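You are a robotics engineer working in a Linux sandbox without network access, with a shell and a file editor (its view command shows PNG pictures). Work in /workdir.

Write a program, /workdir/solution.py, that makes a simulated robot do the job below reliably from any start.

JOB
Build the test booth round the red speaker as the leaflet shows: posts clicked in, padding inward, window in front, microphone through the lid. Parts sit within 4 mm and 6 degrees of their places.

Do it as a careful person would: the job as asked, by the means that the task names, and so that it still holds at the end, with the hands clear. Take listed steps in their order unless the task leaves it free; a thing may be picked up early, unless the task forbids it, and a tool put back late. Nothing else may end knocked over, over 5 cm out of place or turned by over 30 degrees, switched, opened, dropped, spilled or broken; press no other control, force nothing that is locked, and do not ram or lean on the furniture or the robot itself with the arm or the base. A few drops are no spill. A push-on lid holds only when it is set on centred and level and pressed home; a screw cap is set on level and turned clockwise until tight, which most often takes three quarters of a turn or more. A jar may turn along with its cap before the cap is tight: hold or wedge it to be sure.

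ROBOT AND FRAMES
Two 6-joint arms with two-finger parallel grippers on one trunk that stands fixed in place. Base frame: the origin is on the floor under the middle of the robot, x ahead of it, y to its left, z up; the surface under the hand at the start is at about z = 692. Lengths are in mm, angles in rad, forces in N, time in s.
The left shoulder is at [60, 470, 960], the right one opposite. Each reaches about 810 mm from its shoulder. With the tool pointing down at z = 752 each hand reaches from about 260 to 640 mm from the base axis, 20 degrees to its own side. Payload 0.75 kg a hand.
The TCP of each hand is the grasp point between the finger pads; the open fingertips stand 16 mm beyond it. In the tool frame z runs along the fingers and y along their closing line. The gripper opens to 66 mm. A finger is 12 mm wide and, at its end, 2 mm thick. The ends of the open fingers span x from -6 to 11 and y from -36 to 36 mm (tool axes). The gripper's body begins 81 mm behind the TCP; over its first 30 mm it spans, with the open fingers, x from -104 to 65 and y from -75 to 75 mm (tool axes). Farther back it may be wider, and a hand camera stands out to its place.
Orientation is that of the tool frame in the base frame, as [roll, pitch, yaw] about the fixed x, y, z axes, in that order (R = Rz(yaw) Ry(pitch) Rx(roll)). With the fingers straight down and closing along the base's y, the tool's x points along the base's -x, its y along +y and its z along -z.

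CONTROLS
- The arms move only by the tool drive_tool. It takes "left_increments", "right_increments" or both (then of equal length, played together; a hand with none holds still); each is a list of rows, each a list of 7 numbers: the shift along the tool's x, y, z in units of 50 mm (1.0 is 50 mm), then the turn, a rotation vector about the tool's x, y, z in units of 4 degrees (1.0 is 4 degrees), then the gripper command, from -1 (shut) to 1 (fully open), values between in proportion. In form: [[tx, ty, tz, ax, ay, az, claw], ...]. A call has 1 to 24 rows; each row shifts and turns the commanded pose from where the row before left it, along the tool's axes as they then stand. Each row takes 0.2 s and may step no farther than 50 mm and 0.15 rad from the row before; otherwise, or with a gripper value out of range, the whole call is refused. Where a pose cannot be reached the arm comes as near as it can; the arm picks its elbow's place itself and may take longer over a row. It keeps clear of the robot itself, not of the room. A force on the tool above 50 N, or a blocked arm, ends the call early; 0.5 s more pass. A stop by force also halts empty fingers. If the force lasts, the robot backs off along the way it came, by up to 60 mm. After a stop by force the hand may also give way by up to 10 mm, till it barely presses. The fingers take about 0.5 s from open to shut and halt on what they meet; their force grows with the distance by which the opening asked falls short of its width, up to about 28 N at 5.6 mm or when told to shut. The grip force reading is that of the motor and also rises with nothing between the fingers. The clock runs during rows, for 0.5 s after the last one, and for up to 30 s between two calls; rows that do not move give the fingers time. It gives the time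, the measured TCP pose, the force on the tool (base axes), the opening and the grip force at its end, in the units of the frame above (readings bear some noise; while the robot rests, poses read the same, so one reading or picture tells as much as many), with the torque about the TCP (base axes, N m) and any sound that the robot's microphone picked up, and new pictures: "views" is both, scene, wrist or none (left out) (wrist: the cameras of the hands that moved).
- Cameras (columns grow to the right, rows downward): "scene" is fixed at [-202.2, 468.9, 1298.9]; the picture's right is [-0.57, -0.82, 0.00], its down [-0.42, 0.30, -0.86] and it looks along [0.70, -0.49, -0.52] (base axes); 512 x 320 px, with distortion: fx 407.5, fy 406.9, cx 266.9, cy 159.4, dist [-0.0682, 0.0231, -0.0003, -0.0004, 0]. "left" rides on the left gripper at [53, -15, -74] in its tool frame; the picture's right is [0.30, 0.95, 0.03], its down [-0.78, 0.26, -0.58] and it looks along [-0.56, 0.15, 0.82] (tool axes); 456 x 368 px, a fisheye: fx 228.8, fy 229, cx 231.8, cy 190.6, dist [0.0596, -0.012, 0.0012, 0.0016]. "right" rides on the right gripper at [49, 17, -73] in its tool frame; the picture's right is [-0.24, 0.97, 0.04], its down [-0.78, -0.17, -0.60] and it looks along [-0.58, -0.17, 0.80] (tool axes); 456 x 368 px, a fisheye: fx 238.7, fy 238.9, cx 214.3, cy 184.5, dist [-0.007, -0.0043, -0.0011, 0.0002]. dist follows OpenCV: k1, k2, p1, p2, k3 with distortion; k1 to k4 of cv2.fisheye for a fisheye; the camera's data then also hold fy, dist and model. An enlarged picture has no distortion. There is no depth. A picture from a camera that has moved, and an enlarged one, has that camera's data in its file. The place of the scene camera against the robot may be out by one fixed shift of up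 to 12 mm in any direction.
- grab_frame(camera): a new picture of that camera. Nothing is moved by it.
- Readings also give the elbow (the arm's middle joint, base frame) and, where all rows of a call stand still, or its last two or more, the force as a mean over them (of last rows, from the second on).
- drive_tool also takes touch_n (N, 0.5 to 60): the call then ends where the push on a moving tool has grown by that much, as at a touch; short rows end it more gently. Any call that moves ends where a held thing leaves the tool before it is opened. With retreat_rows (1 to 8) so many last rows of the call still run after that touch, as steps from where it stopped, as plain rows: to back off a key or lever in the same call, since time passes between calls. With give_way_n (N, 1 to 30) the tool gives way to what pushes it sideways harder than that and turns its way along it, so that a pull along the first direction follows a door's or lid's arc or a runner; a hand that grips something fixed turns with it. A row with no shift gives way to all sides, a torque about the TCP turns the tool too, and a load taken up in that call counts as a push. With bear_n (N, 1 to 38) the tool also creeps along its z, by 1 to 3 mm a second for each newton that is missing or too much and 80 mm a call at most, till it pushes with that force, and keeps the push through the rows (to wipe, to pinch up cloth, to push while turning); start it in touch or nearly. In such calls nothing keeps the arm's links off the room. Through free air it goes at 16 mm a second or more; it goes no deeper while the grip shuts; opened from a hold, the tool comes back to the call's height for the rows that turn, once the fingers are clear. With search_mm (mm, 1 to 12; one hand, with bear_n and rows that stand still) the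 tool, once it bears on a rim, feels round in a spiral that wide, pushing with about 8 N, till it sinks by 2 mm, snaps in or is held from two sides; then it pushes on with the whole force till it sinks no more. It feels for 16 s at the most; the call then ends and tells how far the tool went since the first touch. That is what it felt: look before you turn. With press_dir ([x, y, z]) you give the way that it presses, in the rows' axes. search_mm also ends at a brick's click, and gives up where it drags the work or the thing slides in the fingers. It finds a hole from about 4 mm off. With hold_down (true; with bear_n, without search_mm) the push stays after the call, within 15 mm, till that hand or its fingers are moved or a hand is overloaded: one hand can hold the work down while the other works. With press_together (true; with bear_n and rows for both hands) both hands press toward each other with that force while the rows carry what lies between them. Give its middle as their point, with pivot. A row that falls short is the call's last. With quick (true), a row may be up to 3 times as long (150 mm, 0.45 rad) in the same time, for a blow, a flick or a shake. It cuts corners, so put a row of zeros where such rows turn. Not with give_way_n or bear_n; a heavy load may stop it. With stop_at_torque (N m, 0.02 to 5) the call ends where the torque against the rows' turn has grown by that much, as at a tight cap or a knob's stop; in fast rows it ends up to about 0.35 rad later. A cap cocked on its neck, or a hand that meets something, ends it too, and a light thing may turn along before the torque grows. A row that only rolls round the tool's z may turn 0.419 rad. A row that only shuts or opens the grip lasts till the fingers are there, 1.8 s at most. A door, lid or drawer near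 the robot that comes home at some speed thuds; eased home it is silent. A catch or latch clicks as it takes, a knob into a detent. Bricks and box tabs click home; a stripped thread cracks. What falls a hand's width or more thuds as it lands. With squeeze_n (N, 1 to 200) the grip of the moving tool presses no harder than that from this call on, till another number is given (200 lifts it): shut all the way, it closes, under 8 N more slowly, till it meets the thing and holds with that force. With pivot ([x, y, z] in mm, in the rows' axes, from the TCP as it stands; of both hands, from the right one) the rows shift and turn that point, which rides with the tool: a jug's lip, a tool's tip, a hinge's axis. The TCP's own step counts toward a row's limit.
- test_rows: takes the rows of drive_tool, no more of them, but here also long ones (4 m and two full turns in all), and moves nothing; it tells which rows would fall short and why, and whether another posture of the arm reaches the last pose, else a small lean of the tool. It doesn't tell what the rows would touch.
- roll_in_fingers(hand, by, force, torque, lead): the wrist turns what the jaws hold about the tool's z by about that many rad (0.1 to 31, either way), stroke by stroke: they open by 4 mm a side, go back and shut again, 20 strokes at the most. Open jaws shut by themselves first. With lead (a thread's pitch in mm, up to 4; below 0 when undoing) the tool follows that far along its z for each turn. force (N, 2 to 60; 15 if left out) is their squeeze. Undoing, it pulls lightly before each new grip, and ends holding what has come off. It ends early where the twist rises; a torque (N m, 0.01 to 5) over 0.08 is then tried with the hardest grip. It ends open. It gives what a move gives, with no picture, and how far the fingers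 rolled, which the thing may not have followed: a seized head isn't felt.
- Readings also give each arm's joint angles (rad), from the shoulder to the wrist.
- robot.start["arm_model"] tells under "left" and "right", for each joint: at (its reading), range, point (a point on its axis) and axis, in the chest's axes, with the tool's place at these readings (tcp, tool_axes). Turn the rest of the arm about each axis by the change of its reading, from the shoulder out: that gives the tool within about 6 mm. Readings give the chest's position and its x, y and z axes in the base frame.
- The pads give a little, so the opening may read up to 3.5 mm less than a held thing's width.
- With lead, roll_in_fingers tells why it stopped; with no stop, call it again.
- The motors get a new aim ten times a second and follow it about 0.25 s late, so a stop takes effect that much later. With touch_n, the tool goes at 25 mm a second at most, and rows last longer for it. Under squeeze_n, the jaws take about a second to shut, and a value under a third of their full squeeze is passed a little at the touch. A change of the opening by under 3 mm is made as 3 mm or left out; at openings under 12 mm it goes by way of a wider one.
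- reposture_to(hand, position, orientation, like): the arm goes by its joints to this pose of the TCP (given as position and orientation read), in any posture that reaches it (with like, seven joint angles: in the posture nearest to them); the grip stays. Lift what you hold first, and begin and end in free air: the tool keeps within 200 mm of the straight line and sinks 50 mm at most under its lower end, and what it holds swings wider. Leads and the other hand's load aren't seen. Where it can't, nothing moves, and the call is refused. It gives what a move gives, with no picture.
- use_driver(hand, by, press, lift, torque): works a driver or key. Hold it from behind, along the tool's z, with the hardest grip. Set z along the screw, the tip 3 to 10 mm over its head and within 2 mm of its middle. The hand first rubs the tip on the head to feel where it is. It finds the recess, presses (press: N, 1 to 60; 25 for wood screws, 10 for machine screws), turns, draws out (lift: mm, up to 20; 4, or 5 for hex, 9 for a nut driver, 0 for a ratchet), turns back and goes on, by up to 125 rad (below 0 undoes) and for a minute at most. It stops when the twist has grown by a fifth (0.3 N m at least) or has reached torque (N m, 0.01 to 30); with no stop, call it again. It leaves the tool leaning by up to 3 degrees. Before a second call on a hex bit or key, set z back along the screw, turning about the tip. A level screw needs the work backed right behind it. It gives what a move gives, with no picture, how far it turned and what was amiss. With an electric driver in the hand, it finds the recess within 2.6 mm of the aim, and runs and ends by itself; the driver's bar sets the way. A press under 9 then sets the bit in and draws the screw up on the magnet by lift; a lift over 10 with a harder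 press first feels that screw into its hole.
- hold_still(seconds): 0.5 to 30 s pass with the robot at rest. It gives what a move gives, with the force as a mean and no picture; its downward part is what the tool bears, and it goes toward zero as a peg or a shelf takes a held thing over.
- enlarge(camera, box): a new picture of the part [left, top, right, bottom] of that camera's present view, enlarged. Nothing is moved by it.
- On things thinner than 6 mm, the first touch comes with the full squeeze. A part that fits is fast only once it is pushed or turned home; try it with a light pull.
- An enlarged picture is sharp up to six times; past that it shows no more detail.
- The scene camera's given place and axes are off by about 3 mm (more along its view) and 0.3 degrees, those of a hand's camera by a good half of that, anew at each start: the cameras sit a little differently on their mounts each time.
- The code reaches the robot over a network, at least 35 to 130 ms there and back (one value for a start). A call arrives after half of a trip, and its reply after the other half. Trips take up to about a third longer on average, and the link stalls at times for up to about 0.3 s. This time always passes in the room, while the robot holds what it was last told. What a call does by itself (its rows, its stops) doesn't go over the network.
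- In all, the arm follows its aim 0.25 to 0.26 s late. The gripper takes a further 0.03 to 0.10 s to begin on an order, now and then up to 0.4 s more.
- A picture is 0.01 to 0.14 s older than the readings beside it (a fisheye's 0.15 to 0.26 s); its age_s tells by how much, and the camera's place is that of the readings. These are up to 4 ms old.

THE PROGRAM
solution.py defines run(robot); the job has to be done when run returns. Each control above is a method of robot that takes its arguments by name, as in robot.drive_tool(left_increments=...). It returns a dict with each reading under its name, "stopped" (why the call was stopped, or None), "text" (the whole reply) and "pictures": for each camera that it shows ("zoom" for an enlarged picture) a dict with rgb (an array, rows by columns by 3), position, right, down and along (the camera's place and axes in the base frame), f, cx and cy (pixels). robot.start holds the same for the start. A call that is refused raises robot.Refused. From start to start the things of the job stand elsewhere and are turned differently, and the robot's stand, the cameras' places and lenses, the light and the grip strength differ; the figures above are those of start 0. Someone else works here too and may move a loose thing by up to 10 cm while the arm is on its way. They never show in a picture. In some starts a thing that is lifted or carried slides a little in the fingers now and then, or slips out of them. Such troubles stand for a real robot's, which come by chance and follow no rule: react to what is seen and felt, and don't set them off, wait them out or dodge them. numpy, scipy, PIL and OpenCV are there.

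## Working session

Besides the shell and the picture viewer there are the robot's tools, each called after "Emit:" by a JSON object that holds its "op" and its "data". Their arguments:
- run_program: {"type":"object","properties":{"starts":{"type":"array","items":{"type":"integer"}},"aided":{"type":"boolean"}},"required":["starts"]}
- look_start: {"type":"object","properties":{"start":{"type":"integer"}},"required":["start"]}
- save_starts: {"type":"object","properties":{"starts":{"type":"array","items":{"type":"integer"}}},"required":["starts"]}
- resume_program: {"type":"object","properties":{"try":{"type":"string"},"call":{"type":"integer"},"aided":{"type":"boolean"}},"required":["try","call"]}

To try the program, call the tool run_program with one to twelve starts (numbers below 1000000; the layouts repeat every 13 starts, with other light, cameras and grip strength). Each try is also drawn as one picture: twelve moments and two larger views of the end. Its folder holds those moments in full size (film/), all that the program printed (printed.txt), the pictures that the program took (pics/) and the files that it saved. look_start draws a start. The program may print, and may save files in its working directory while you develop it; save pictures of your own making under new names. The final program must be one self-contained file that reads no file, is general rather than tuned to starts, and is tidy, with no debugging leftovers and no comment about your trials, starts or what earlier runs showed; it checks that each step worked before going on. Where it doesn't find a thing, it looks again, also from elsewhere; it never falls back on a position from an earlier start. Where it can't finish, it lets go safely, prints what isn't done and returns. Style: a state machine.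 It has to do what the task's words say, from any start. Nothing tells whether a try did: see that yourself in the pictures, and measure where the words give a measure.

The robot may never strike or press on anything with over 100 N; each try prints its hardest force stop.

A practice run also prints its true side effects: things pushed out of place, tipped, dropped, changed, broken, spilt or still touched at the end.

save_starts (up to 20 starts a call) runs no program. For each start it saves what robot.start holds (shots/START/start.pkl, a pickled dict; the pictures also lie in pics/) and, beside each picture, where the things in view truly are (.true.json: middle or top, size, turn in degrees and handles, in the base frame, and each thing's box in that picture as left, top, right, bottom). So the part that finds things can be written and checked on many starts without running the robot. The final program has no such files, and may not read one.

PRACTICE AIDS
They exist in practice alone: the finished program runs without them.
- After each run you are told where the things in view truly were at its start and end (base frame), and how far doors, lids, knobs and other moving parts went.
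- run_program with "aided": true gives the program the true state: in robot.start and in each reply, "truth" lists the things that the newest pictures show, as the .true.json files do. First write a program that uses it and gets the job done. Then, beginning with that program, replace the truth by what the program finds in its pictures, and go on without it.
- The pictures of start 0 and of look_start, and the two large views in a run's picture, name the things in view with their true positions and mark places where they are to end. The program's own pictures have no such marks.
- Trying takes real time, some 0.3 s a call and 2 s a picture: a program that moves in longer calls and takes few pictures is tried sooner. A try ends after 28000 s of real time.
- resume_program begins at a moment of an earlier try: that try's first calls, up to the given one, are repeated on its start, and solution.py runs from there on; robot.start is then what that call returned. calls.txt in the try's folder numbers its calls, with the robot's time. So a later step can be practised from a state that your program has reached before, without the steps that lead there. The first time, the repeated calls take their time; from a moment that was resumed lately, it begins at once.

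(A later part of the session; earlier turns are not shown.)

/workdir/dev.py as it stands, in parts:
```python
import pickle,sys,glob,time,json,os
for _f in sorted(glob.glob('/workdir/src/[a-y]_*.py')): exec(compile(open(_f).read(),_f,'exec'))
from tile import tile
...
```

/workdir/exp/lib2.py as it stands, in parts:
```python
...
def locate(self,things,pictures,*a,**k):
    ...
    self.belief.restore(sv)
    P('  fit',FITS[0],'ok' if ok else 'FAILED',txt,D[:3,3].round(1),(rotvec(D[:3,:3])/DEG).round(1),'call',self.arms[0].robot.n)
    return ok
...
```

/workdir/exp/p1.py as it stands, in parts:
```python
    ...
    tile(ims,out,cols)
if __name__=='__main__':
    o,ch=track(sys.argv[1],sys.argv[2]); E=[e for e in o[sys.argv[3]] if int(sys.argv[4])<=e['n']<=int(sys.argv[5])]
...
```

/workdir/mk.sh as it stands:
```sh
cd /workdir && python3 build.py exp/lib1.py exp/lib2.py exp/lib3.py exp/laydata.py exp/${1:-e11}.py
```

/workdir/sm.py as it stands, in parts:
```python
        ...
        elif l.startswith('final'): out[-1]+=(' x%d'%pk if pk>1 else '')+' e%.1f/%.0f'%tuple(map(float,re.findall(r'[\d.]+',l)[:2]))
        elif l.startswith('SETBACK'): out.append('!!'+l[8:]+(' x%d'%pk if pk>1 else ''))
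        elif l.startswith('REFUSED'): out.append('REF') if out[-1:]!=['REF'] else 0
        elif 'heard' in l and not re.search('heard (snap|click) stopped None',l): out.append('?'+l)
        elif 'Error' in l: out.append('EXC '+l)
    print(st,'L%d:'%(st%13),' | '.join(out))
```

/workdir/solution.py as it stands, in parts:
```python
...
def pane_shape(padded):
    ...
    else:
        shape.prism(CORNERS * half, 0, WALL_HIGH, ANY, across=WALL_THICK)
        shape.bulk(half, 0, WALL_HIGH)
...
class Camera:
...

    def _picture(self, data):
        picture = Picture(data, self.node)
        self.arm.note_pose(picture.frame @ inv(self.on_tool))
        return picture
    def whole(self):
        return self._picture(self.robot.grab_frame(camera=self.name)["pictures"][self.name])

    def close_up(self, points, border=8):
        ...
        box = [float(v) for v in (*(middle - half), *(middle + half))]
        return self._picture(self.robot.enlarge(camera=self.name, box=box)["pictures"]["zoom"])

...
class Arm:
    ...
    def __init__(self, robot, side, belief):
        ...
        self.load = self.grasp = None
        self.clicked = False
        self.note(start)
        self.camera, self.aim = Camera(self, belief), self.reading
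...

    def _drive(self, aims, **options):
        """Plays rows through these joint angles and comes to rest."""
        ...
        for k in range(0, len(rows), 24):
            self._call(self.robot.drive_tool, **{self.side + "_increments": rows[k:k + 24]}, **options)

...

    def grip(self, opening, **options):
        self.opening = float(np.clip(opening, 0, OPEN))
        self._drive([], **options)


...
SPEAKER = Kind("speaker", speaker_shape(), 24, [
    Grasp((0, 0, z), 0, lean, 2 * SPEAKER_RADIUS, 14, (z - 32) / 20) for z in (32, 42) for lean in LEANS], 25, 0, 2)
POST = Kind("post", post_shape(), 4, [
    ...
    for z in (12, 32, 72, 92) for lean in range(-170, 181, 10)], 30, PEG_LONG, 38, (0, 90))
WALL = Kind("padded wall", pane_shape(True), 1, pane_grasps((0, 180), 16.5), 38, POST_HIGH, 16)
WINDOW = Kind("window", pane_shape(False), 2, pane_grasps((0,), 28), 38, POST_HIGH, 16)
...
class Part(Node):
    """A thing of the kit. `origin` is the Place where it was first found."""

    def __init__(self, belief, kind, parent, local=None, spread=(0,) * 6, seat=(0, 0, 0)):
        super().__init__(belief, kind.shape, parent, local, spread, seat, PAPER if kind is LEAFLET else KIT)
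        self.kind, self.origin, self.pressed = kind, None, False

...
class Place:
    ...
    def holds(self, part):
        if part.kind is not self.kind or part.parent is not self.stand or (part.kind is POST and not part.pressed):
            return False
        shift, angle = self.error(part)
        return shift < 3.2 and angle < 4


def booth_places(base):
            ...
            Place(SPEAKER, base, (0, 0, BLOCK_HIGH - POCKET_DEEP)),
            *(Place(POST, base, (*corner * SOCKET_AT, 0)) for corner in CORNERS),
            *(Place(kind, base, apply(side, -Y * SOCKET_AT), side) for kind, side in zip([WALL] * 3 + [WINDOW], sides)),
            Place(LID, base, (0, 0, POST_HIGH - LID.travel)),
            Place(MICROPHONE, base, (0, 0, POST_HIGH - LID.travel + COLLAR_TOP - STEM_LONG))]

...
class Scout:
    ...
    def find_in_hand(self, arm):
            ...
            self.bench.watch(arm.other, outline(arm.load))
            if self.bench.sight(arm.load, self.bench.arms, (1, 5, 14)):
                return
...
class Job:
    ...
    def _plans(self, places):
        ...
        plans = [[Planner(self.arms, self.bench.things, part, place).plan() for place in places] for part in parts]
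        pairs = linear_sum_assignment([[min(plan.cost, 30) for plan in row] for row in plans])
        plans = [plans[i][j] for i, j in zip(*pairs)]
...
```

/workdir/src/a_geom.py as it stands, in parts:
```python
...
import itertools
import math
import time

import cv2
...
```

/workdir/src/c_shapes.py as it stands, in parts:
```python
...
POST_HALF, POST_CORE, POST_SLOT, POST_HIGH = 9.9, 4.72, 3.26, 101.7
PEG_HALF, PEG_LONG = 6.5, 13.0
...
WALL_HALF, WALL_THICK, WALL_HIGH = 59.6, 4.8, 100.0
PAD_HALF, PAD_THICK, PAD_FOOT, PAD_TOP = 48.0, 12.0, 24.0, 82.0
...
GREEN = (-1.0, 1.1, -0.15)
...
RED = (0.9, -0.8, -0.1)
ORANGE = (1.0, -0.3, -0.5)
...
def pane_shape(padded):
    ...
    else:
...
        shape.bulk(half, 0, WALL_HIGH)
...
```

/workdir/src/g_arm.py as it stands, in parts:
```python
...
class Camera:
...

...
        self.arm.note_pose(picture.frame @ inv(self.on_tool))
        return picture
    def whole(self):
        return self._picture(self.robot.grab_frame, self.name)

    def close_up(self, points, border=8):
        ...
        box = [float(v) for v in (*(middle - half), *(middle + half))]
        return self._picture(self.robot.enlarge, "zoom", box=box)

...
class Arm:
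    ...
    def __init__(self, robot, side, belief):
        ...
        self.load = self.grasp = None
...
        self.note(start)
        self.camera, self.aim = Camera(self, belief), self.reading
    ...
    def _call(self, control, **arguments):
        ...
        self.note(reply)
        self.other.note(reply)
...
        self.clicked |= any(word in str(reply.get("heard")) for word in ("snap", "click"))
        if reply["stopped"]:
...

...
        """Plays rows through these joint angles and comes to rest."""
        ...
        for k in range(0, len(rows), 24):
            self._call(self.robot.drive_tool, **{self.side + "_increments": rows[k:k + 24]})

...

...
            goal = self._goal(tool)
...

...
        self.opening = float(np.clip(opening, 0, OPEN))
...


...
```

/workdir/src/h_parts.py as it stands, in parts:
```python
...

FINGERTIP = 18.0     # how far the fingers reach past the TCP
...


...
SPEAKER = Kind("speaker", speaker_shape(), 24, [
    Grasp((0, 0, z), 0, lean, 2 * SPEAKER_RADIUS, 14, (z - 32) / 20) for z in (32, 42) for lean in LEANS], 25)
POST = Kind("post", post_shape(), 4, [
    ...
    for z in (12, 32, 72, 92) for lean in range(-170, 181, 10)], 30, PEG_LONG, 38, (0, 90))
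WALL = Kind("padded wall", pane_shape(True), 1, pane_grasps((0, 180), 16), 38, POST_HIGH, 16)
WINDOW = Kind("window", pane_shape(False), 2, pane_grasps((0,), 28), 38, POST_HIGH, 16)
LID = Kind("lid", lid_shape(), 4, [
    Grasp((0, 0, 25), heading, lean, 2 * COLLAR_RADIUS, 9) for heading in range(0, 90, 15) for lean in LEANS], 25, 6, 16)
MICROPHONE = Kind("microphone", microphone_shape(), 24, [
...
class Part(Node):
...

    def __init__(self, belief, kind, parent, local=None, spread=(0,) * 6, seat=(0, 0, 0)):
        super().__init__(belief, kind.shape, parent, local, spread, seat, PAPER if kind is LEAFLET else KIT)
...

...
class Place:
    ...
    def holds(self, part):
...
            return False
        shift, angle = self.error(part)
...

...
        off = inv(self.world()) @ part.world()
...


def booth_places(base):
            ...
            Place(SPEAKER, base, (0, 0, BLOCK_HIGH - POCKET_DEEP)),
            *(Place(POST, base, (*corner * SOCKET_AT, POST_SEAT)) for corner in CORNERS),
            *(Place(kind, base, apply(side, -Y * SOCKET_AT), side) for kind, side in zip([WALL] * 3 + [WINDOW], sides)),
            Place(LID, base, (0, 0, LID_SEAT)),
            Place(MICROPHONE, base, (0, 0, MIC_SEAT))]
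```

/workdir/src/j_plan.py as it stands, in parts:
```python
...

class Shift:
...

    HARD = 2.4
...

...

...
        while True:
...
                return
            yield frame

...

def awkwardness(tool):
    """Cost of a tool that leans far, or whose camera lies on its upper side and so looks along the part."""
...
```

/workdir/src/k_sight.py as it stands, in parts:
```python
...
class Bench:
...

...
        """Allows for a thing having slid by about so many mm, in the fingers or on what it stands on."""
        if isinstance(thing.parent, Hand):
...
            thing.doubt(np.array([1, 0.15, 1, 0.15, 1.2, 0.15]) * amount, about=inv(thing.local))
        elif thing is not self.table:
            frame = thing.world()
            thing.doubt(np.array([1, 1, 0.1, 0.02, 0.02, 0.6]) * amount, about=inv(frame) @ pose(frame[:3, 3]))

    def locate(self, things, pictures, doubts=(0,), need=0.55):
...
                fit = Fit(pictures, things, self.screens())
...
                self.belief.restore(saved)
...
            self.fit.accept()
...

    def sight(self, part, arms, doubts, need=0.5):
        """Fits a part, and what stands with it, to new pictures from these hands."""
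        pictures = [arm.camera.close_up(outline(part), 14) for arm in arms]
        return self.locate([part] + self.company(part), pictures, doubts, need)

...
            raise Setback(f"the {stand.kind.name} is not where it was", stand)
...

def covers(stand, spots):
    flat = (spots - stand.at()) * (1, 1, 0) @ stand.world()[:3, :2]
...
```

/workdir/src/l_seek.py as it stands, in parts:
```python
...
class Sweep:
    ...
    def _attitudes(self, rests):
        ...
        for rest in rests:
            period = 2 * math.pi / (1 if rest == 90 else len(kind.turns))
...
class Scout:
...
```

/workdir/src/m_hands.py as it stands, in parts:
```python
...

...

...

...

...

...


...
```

```bash
cd /workdir && cat ed.py exp/e10.py && python3 - <<'E'
from ed import sub
import re
sub('a','import math\n','import math\nimport time\n')
sub('c','PEG_HALF, PEG_LONG = 6.5, 13.0\n','PEG_HALF, PEG_LONG = 6.5, 13.0\nPOST_SEAT, LID_SEAT, MIC_SEAT = 0.7, 96.3, 86.6\n',
 "shape.prism(CORNERS * half, 0, WALL_HIGH, ANY, across=WALL_THICK)","shape.prism(CORNERS * half, 0, WALL_HIGH, BLUE, across=WALL_THICK)",
 "RED = (0.9","BLUE = (-1.5, 0.45, 1.05)\nRED = (0.9")
sub('g','''    def _picture(self, data):
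        picture = Picture(data, self.node)
''','''    def _picture(self, control, name, **arguments):
        if not self.arm.rested:
            time.sleep(0.3)     # a picture is older than its readings
            self.arm.rested = True
        picture = Picture(control(camera=self.name, **arguments)["pictures"][name], self.node)
''',
 'self._picture(self.robot.grab_frame(camera=self.name)["pictures"][self.name])','self._picture(self.robot.grab_frame, self.name)',
 'self._picture(self.robot.enlarge(camera=self.name, box=box)["pictures"]["zoom"])','self._picture(self.robot.enlarge, "zoom", box=box)',
 '        self.clicked = False\n','        self.clicked = self.rested = False\n',
 '        self.other.note(reply)\n','        self.other.note(reply)\n        self.rested = False\n',
 '''    def grip(self, opening, **options):
        self.opening = float(np.clip(opening, 0, OPEN))
        self._drive([], **options)
''','''    def haul(self, tools, force):
        """Takes the tool through these poses against a level load, aiming ahead by as much as it is held back."""
        lead = np.zeros(6)
        for tool in tools + tools[-1:] * 3:
            goal = self._goal(tool)
            most = force * np.linalg.norm(self.chain.rates(goal)[:, :2], axis=1) / STIFFNESS
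            self._set(self.lag.aim(goal, np.clip((goal - self.hand.read) / self.NEAR, -1, 1)) + lead)
            lead = np.clip(lead + 0.7 * (goal - self.hand.read), -most, most)
            P('   drag', (tool - self.hand.world())[:3, 3], lead / DEG, self.force)

    def grip(self, opening):
        self.opening = float(np.clip(opening, 0, OPEN))
        self._drive([])
''',
 'def _drive(self, aims, **options):','def _drive(self, aims):', 'rows[k:k + 24]}, **options)','rows[k:k + 24]})')
sub('h','pane_grasps((0, 180), 16.5)','pane_grasps((0, 180), 16)',
 'for lean in LEANS], 25, 0, 2)','for lean in LEANS], 25)',
 '''    """A thing of the kit. `origin` is the Place where it was first found."""''','''    """A thing of the kit. `origin` is the Place where it was first found; `fast` tells that it is clicked in."""''',
 'self.kind, self.origin, self.pressed = kind, None, False','self.kind, self.origin, self.fast = kind, None, False',
 '''        if part.kind is not self.kind or part.parent is not self.stand or (part.kind is POST and not part.pressed):
            return False
        shift, angle = self.error(part)
        return shift < 3.2 and angle < 4
''','''        if part.parent is not self.stand or not self.is_under(part):
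            return False
        shift, angle = self.error(part)
        return part.fast if part.kind is POST else shift < 3.3 and angle < 4.5

    def receive(self, part):
        """Expects a part that has been brought home to settle on its seat."""
        off = inv(self.world()) @ part.world()
        settled = upright(off[:3, 3] * (1, 1, 0), yaw_of(off))
        if part.fast:
            settled = min(self.kind.turns, key=lambda turn: stride_between(turn, settled, 100))
        part.put(self.stand, self.local @ settled, np.multiply(SEAT_PLAY, 0.3 if part.fast else 1), self.seat)
''',
 "FINGERTIP = 18.0     # how far the fingers reach past the TCP\n","FINGERTIP = 18.0     # how far the fingers reach past the TCP\nSEAT_PLAY = (1, 1, 1.5, 1, 1, 1.5)\n",
 '(*corner * SOCKET_AT, 0)','(*corner * SOCKET_AT, POST_SEAT)',
 '(0, 0, POST_HIGH - LID.travel))','(0, 0, LID_SEAT))','(0, 0, POST_HIGH - LID.travel + COLLAR_TOP - STEM_LONG)','(0, 0, MIC_SEAT)',
 'for lean in LEANS], 25, 6, 16)','for lean in LEANS], 25, 6, 16)')
s=open('src/j_plan.py').read()
a,b=s.index('class Shift:'),s.index('def awkwardness')
s=s[:a]+'''class Shift:
    """Plans a short pull on a stand, by a part that sits in it, that brings the hardest of some plans within reach."""

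    HARD = 2.4
    FARTHEST, MOST_TURN = 40.0, 22 * DEG     # from where the stand was first found
    STRIDE = 5.0

    def __init__(self, stand, plans, hardship):
        self.stand, self.hardship, self.plans = stand, hardship, sorted(plans, key=hardship, reverse=True)
        self.handle = self.hold = self.motions = None
        self.cost = min(hardship(self.plans[0]), 10) - 1 if plans else 0
        if self.cost > self.HARD - 1:
            arms, things = plans[0].arms, plans[0].things
            self.others = Boxes([thing for thing in things if isinstance(thing, Part) and stand not in (thing, thing.parent)])
            for part in things:
                if part.parent is stand and (part.fast or part.kind in (WALL, WINDOW) or stand.kind is RACK):
                    holds = sorted(Planner(arms, things, part, None).takings(), key=cost_of)
                    for hold in {hold.arm: hold for hold in reversed(holds)}.values():
                        self._try_pulls(part, hold)

    def _slide(self, point, way):
        """The stand's poses, as far as it may go, while this point of it is pulled straight this way."""
        stand, frame = self.stand, self.stand.world()
        rim = np.concatenate([np.linspace(edge[:3], edge[3:6], 20) for edge in stand.shape.edges]) * stand.scale
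        point, radius = apply(inv(frame), point) * (1, 1, 0), 0.8 * norm(stand.shape.high * stand.scale)
        while True:
            swing = np.cross(Z, frame[:3, :3] @ point) / radius
            step = np.linalg.solve(np.eye(3) + np.outer(swing, swing), way * self.STRIDE)
            frame = shifted(frame @ upright((0, 0, 0), step @ swing / radius), step)
            off = inv(stand.origin.world()) @ frame
            if (norm(off[:2, 3]) > self.FARTHEST or abs(yaw_of(off)) > self.MOST_TURN
                    or self.others.gap(np.pad(apply(frame, rim), ((0, 0), (0, 1)))).min() < 6):
                return
            yield frame

    def _try_pulls(self, part, hold):
        tool, start = part.world() @ hold.tool, self.stand.world()
        for way in circle(1, 18):
            frames = list(self._slide(tool[:3, 3], np.append(way, 0)))
            for count in range(len(frames), 2, -3):
                effort, motions = hold.cost / 2 + count / 12, [frame @ inv(start) for frame in frames[:count]]
                if hold.arm.room(hold.arm.joints_for(motions[-1] @ tool)) < 0.08:
                    continue
                cost = effort
                with self.stand.imagined_at(frames[count - 1]):
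                    for plan in self.plans:
                        if cost < self.cost:
                            cost = max(cost, effort + self.hardship(plan.anew()))
                if cost < self.cost:
                    self.cost, self.handle, self.hold, self.motions = cost, part, hold, motions


'''+s[b:]
open('src/j_plan.py','w').write(s)

s=open('src/k_sight.py').read()
a,b=s.index('    def loosen('),s.index('def covers(')
s=s[:a]+'''    def loosen(self, thing, amount, sunk=0.0):
        """Allows for a thing having slid by about so many mm, in the fingers or on what it stands on."""
        if isinstance(thing.parent, Hand):
            thing.local = shifted(thing.local, -sunk * unit(thing.parent.world()[2, :3] * (1, 0, 1)))
            thing.doubt(np.array([1, 0.15, 1, 0.15, 1.2, 0.15]) * amount, about=inv(thing.local))
        elif thing is not self.table:
            frame = thing.world()
            thing.doubt(np.array([1, 1, 0.1, 0.02, 0.02, 0.6]) * amount, about=inv(frame) @ pose(frame[:3, 3]))

    def locate(self, things, pictures, doubts=(0,), need=0.55):
        """Fits things to pictures, allowing for more and more slide of the first; tells whether it was found."""
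        thing, held = things[0], isinstance(things[0].parent, Hand)
        self.belief.size.doubt((0.02, 0.1, 0, 0, 0, 0))
        saved, options = self.belief.saved(), []
        guesses = [(amount, 0) for amount in doubts] + [(1.5, sunk) for sunk in range(4, 26, 3) if held]
        for (amount, sunk), searching in itertools.product(guesses, (False, True)):
            if held or not any(fit.match(thing) > 0.8 for _, fit in options):
                self.loosen(thing, amount, sunk)
                fit = Fit(pictures, things, self.screens())
                (fit.search(300 if sunk else 600) if searching else fit).refine()
                options.append((fit.merit() - 0.012 * amount - 0.02 * bool(sunk) - 0.001 * sunk, fit))
                self.belief.restore(saved)
        self.fit = max(options, key=lambda option: option[0])[1]
        if self.fit.match(thing) > need:
            self.fit.accept()
        return self.fit.match(thing) > need

    def sight(self, part, arms, doubts, need=0.5):
        """Fits a part, and what stands with it, to new pictures from these hands."""
        pictures = [arm.camera.close_up(outline(part), 14) for arm in arms]
        return self.locate([part] + self.company(part), pictures, doubts, need)

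    def review(self, part, stand, arms):
        """Finds a stand anew, then a part that is held over it or sits in it; tells whether the part shows."""
        if stand is self.table:
            return self.sight(part, arms, (0.3, 2, 5))
        pictures = [arm.camera.close_up(outline(stand, part)) for arm in arms]
        pictures += [arm.camera.close_up(outline(part), 20) for arm in arms if norm(arm.hand.at() - part.at(part.shape.ball()[0])) > 110]
        if not self.locate([stand] + [thing for thing in self.company(stand) if thing is not part], pictures, (0.4, 3)):
            raise Setback(f"the {stand.kind.name} is not where it was", stand)
        return self.locate([part], pictures, (0.3, 2, 5), 0.5)


'''+s[b:]
open('src/k_sight.py','w').write(s)

sub('l','''            period = 2 * math.pi / (1 if rest == 90 else len(kind.turns))
''','''            period = 2 * math.pi / (1 if rest == 90 else len(kind.turns))
            if self.thing.origin and kind in (*STANDS, WALL):
                period = math.pi / 2     # their edges alone do not show which way round they are
''', '(1, 5, 14))', '(1, 4, 10))')

s=open('src/m_hands.py').read()
a=s.index('    def let_go(')
s=s[:a]+'''    def let_go(self, arm, wider=9.0):
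        arm.load, arm.clicked = None, False
        arm.grip(arm.width + wider)
        arm.glide(arm.hand.world() @ pose(-Z * BACK))

    def take(self, part, hold):
        arm, stand, rise = hold.arm, part.parent, part.rise()
        askew = stride_between(hold.tool, hold.approach, 10)
        part.put(arm.hand, self.grasp(part, hold), np.add((1, 0.4, 1, 0.5, 1.5, 0.5), askew), about=hold.tool)
        arm.load, arm.grasp, arm.clicked = part, hold.grasp, False
        if arm.other.load is part:
            self.let_go(arm.other, 25)
        else:
            arm.glide(shifted(arm.hand.world(), Z * (rise + 8)), 12, free=False)
            self.bench.loosen(stand, 1)
        if not arm.holds():
            raise Setback(f"the {part.kind.name} slipped")
        if not self.bench.sight(part, [arm], (0.3, 2, 5)):
            raise Setback(f"the {part.kind.name} does not show in the hand")

    def drag(self, part, hold, motions):
        """Slides a stand over the table by a part that sits in it."""
        arm, stand = hold.arm, part.parent
        self.grasp(part, hold)
        start = arm.hand.world()
        try:
            arm.haul([motion @ start for motion in motions], self.PULL)
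            arm.relax()
        finally:
            done = min([np.eye(4), *motions], key=lambda motion: norm((motion @ start - arm.hand.world())[:3, 3]))
            stand.local = stand.local @ inv(stand.world()) @ done @ stand.world()
            self.bench.loosen(stand, 4)
        self.let_go(arm)


class Insertion:
    """Lines a held part up over its place, feels it in, slides it down and presses it home."""

    # Where a part that does not go in is tried next, in mm from the middle of its place.
    NUDGES = [(0, 0)] * 3 + [*circle(0.7, 5), (0, 0), *circle(1.4, 6)]

    def __init__(self, bench, arm, place, turn, force):
        self.bench, self.arm, self.part, self.place, self.turn, self.force = bench, arm, arm.load, place, turn, force
        self.travel, self.nudge = self.part.kind.travel * self.part.scale[2], (0, 0)
        self.feet = self.part.shape.corners()[::2] * (1, 1, 0) * self.part.scale

    def _goal(self, height):
        return self.place.world() @ pose((*self.nudge, height)) @ self.turn @ inv(self.part.local)

    def _heights(self):
        return apply(inv(self.place.world()) @ self.part.world(), self.feet)[:, 2]

    def _arrive(self):
        """Stops as high as the arm allows, since the part may have sunk in the fingers; the other hand comes to watch."""
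        arm, bench = self.arm, self.bench
        tools = [self._goal(self.travel + HOVER + more) for more in (16, 8, 0)]
        bench.reach(arm, next((tool for tool in tools if arm.room(arm.joints_for(tool)) > 0.04), tools[-1]))
        mouth = apply(self.place.world() @ self.turn, self.feet + Z * (self.travel + 3))
        bench.watch(arm.other, mouth, np.concatenate([outline(self.place.stand)[1::2], outline(self.part)]))

    def _look(self):
        if not self.arm.holds():
            raise Setback(f"the {self.part.kind.name} slipped")
        if not self.bench.review(self.part, self.place.stand, self.bench.arms):
            raise Setback(f"the {self.part.kind.name} does not show in the hand")
        P('   seen', offs(self.part, self.place, self.turn), self._heights())

    def _line_up(self):
        """Comes down in short steps, so that every joint trails its aim the way it is expected to."""
        for _ in range(3):
            for above in (11, 7.5, 4):
                self.arm.glide(self._goal(self.travel + above))
            if norm((self.arm.hand.world() - self._goal(0))[:2, 3]) < 1.2:
                break

    def _enter(self):
        for height in sorted({max(self.travel - below, -1) for below in (3.5, 7)}, reverse=True):
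            self.arm.step(self._goal(height), free=False)
            P('   peck', self.nudge, round(height, 1), offs(self.part, self.place, self.turn), round(self.travel, 1), self.arm.force)
        self._look()
        return self._heights().max() < max(self.travel - 2.5, 2.6)

    def _slide(self):
        """Goes down as far as light pushes take it; tells whether the part is well in."""
        while self._heights().mean() > 3 and not self.arm.clicked:
            before = self._heights().mean()
            self.arm.step(self._goal(max(before - 14, -1)), free=False)
            P('   down', offs(self.part, self.place, self.turn), self.arm.force)
            for force in (3, 7):
                if self._heights().mean() > max(before - 2, 3):
                    self.arm.press(self._goal(self._heights().mean()), (force - 2, force))
                    P('   push', offs(self.part, self.place, self.turn), self.arm.force)
            if self._heights().mean() > before - 2:
                break
        return self._heights().mean() < max(3.5, 0.5 * self.travel)

    def _press(self):
        """Pushes harder and harder until it clicks or has had all it may; tells whether the part is home."""
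        arm = self.arm
        for force in np.arange(6, self.force + 1, 8):
            if not arm.clicked:
                arm.press(self._goal(self._heights().mean()), (force - 5, force - 2.5, force))
                P('   press', force, offs(self.part, self.place, self.turn), arm.force, arm.clicked)
        if not self.travel:
            return norm((self.part.world() - self.place.world())[:2, 3]) < 1.7
        arm.relax()
        if self.travel > 30 or arm.clicked:
            return self._heights().max() < 7     # deep in its guides, a part hardly shows and settles by its weight
        self._look()
        return self._heights().max() < (2.5 if self.force else 4)

    def run(self):
        """A part with a shallow place is left on it after a few tries, as it lies safely there."""
        arm, part, place, shallow = self.arm, self.part, self.place, self.travel < 8
        self._arrive()
        for self.nudge in self.NUDGES[:4 if shallow else None]:
            self._look()
            self._line_up()
            if (self._enter() and self._slide() and self._press()) or arm.clicked:
                part.fast = part.kind is POST and (arm.clicked or self.force > 0)
                return place.receive(part)
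            arm.glide(self._goal(self.travel + HOVER), 25, free=False)
        if not shallow:
            raise Setback(f"the {part.kind.name} does not go in")
        self.nudge = 0, 0
        self._line_up()
        self._enter()
        part.put(place.stand, place.local @ inv(place.world()) @ part.world(), SEAT_PLAY, place.seat)
'''
s=s.replace('''and lets them go."""

''','''and lets them go."""

    PULL = 24.0     # the hardest pull on a stand, in N

''',1)
open('src/m_hands.py','w').write(s)

s=open('src/n_job.py').read()
a,b=s.index('    def _plans('),s.index('    def take(')
s=s[:a]+'''    def _loose(self, kind):
        return [part for part in self.parts if part.kind is kind and not any(place.holds(part) for place in self.places)]

    def _planner(self, part, place=None):
        return Planner(self.arms, self.bench.things, part, place)

    def _plans(self, places):
        """Plans that share the loose parts of one kind out over these places."""
        parts = self._loose(places[0].kind)
        plans = [[self._planner(part, place).plan() for place in places] for part in parts]
        pairs = linear_sum_assignment([[min(plan.cost, 30) - 5 * plan.place.is_under(plan.part) * (plan.cost < 3)
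                                        for plan in row] for row in plans])
        plans = [plans[i][j] for i, j in zip(*pairs)]
        empty = [place for place in places if place.kind is POST and not any(place.is_under(part) for part in parts)]
        return [plan.or_by_way_of(empty) for plan in plans
                if not any(plan.place.is_under(part) for part in parts if part is not plan.part)]

    def _needed_shift(self, places):
        """A pull on the rack or the base, if a part or a place of the coming step is hard to reach without it."""
        kinds = (WALL, WINDOW) if places[0].kind is WALL else (places[0].kind,)
        rack = next(stand for stand in self.bench.stands() if stand.kind is RACK)
        takings = [self._planner(part) for kind in kinds for part in self._loose(kind) if part.parent is rack]
        placings = [self._planner(self._loose(place.kind)[0], place) for place in places if place.kind in kinds]
        for arguments in ((self.base, placings, Planner.easiest_placing), (rack, takings, Planner.easiest_taking)):
            shift = Shift(*arguments)
            if shift.hold is not None:
                return shift
        return None

    def choose(self):
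        """Picks the next part in the leaflet's order."""
        places = self._open_places()
        if len(self.places) - len(places) > self.most_placed:
            self.setbacks, self.most_placed = 0, len(self.places) - len(places)
        if not places:
            return self.inspect
        if self.setbacks >= self.PATIENCE:
            return self.finish
        self.shifting = self._needed_shift(places) if self.setbacks < self.PATIENCE - 2 else None
        if self.shifting:
            return self.shift
        kind = places[0].kind
        plans = finite(self._plans([place for place in places if place.kind is kind]))
        if not plans:
            raise Setback(f"there is no way to bring the {kind.name} to its place", self._loose(kind)[0])
        self.plan = max(plans, key=lambda plan: plan.cost - plan.holds[-1].cost - plan.holds[0].cost)
        P('==', self.plan.kind.name, self.plan.place.seat, 'call', self.arms[0].robot.n, describe(self.plan), self.bench.belief.size.local[:2])
        return self.take

    def shift(self):
        """Draws the rack or the base a little nearer."""
        shift = self.shifting
        P('== shift', shift.stand.kind.name, shift.handle.kind.name, shift.hold.arm.side, (shift.motions[-1] @ shift.stand.world() - shift.stand.origin.world())[:2, 3].round(), round(yaw_of(shift.motions[-1] @ shift.stand.world() @ inv(shift.stand.origin.world())) / DEG))
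        self.setbacks += 1
        self.bench.park(shift.hold.arm.other)
        self.fingers.drag(shift.handle, shift.hold, shift.motions)
        self.scout.find_again(shift.stand)
        P(' now', (shift.stand.world() - shift.stand.origin.world())[:2, 3].round(), round(yaw_of(shift.stand.world() @ inv(shift.stand.origin.world())) / DEG))
        return self.choose

'''+s[b:]
a,b=s.index('        part.put(place.stand, place.local @ inv(place.world())'),s.index('    def inspect(')
s=s[:a]+'''        self.fingers.let_go(hold.arm)
        return self.check

    def check(self):
        """Sees whether the part sits in its place now that the fingers are off it; in doubt, also from elsewhere."""
        part, place = self.plan.part, self.plan.place
        expected, sits = part.local, place.is_under if self.plan.stopover else place.holds
        if place not in self.places:
            raise Setback(f"the {part.kind.name} was put back")
        for attempt in range(3):
            arms = [self.scout.look(outline(part, place.stand), (240, 340), unit(Z - X)).arm] if attempt else self.arms
            shows = self.bench.review(part, place.stand, arms)
            P(' final', np.array(place.error(part)), (inv(place.world()) @ part.world())[:3, 3], shows)
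            if shows and sits(part):
                return self.choose
            part.put(place.stand, expected, SEAT_PLAY, place.seat)
        raise Setback(f"the {part.kind.name} is not in its place", part)

'''+s[b:]
s=s.replace('''            arm.grip(arm.opening)
            if arm.load is not None and not arm.holds():''','''            arm.grip(arm.opening)
            if arm.load is not None and arm.clicked and self.plan.place.is_under(arm.load):
                arm.load.fast = arm.load.kind is POST
                self.plan.place.receive(arm.load)
            if arm.load is not None and not arm.holds():''')
open('src/n_job.py','w').write(s)
E
cat > exp/plan3.py <<'E'
import sys; sys.path.insert(0,'/workdir')
import dev
from dev import *
def describe(p): return '%.1f '%p.cost+' '.join('%s%d@%d,%d'%(h.arm.side[0].upper(),round(np.arctan2(-h.grasp.axes[2,0],-h.grasp.axes[2,2])/DEG),*h.grasp.point[[0,2]].round()) for h in p.holds)
dev.describe=describe
def getjob(k):
    j=undump('/workdir/jobs/%s.pkl'%k)
    class R: n=0
    for a in j.arms: a.robot=R; a.hand.read=PARK*(1 if a.side=='left' else -1,1,1,1,1,1)
    for t in j.bench.things:
        if isinstance(t,Part): t.shape=t.kind.shape; t.origin=Place(t.kind,t.parent,t.seat,t.local); t.fast=False
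    j.places=booth_places(j.base)
    return j
def settle(part,pl): part.put(pl.stand,pl.local,(0,)*6,pl.seat); part.fast=part.kind is POST
if __name__=='__main__':
  for k in sys.argv[1:]:
    j=getjob(k); out=[]; t=time.time()
    while j._open_places():
        t1=time.time()
        try: nx=j.choose()
        except Setback as e: out.append(str(e)); break
        p=j.plan
        if nx==j.shift:
            s=j.shifting; W=s.stand.world(); M=s.motions[-1]; s.stand.local=s.stand.local@inv(W)@M@W; s.holds=[s.hold]
            out.append('SHIFT %s %s %.0f by %s %s n%d %s %.0fs'%(s.stand.kind.name,(M@W-W)[:2,3].round(),yaw_of(M)/DEG,s.handle.kind.name,s.handle.seat[:2].round(),len(s.motions),describe(s),time.time()-t1)); continue
        out.append(p.kind.name.split()[-1][:3]+' '+describe(p)+' VIA'*p.stopover); settle(p.part,p.place); p.part.fast&=not p.stopover
    print(k,'%.0fs'%(time.time()-t),' | '.join(out[2:-2]),flush=True)
E
(python3 exp/plan3.py 3 7 & python3 exp/plan3.py 5 2; wait) 2>&1 | cut -c1-700
```

```text
import glob
def sub(f,*pairs):
    f=(glob.glob('/workdir/src/'+f+'_*.py') or ['/workdir/'+f])[0]; s=open(f).read()
    for a,b in zip(pairs[::2],pairs[1::2]):
        assert s.count(a)==1,(f,s.count(a),a[:80]); s=s.replace(a,b)
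    open(f,'w').write(s)
def main(robot):
    j=Job(robot)
    def stop():
        j.bench.__dict__.pop('fit',None); j.refused=None; del j.choose; dump('job.pkl',j)
    j.choose=stop; j.run()
3 41s pos 4.0 L0@0,72 VIA | pos 0.8 L30@0,92 | pos 0.5 L30@0,72 | pos 1.2 R40@0,92 | pos 0.0 L0@0,72 | SHIFT base [-35.  -8.] -7 by post [-66.  66.] n8 1.2 R10@0,72 14s | wal 0.8 L30@-14,88 | wal 0.1 L10@0,85 | wal 0.2 L20@0,86 | win 6.3 L-40@42,76 R30@0,76
5 55s pos 1.6 R60@0,72 | pos 1.1 L40@0,92 | pos 1.0 R40@0,72 | pos 3.7 L70@0,92 | SHIFT base [-32. -19.] -5 by post [66. 66.] n8 1.2 R0@0,72 20s | SHIFT rack [-26.   2.] 4 by padded wall [-34.  50.] n6 0.8 L0@0,84 16s | wal 3.1 L50@14,89 | wal 5.2 L50@42,89 R40@0,88 | wal 4.6 L60@42,90 R0@-14,84 | win 5.2 L60@-42,78 R30@0,76
7 49s pos 4.1 L40@0,92 VIA | pos 6.7 L40@0,92 R70@0,32 | pos 1.3 R40@0,92 | pos 0.4 R30@0,72 | pos 0.1 R10@0,72 | SHIFT base [-34. -20.] -16 by post [-66.  66.] n13 3.6 R30@0,72 17s | wal 6.6 L40@42,88 R50@0,89 | wal 4.9 L60@42,90 R0@0,84 | wal 4.6 L70@42,91 R20@-14,86 | win 4.9 L60@-42,78 R30@0,76
2 47s pos 1.7 L50@0,92 | pos 0.7 L30@0,72 | pos 2.0 R50@0,92 | pos 0.1 L10@0,72 | SHIFT base [-25.  -7.] -8 by post [-66. -66.] n7 0.9 R0@0,72 24s | wal 3.9 L50@0,89 | wal 0.6 L30@0,88 | wal 0.4 L30@0,88 | win 4.8 L60@-42,78 R0@14,72
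```

```bash
cd /workdir && python3 - <<'E'
from ed import sub
sub('n','''[[min(plan.cost, 30) - 5 * plan.place.is_under(plan.part) * (plan.cost < 3)
                                        for plan in row] for row in plans]''','[[min(plan.cost, 30) for plan in row] for row in plans]')
open('exp/lib3.py','a').write('''
_choose=Job.choose
def choose(self):
    keep=self.refused; self.refused=self.plan=self.shifting=None; self.bench.__dict__.pop('fit',None)
    dump('j%04d.pkl'%self.arms[0].robot.n,(self,RANDOM.bit_generator.state)); self.refused=keep
    return _choose(self)
Job.choose=choose
''')
sub('exp/lib2.py',"txt,D[:3,3].round(1),","txt,'HELD'*isinstance(things[0].parent,Hand),D[:3,3].round(1),")
sub('sm.py',"elif l.startswith('SETBACK'): out.append('!!'+l[8:]+","elif 'HELD' in l and ' ok ' in l and abs(float(re.search(r'\\[(.*?)\\]',l)[1].split()[2]))>3: out[-1]+=' slid'+re.search(r'\\[(.*?)\\]',l)[1].split()[2]\n        elif l.startswith('SETBACK'): out.append('!!'+l[8:60]+' '+l.split()[-1]*(len(l)>60)+",
"out.append('?'+l)","out.append('?'+l[:70])","' | '.join(out))","' | '.join(out)[:900])")
E
sh mk.sh
```

```text
2563 lines
```

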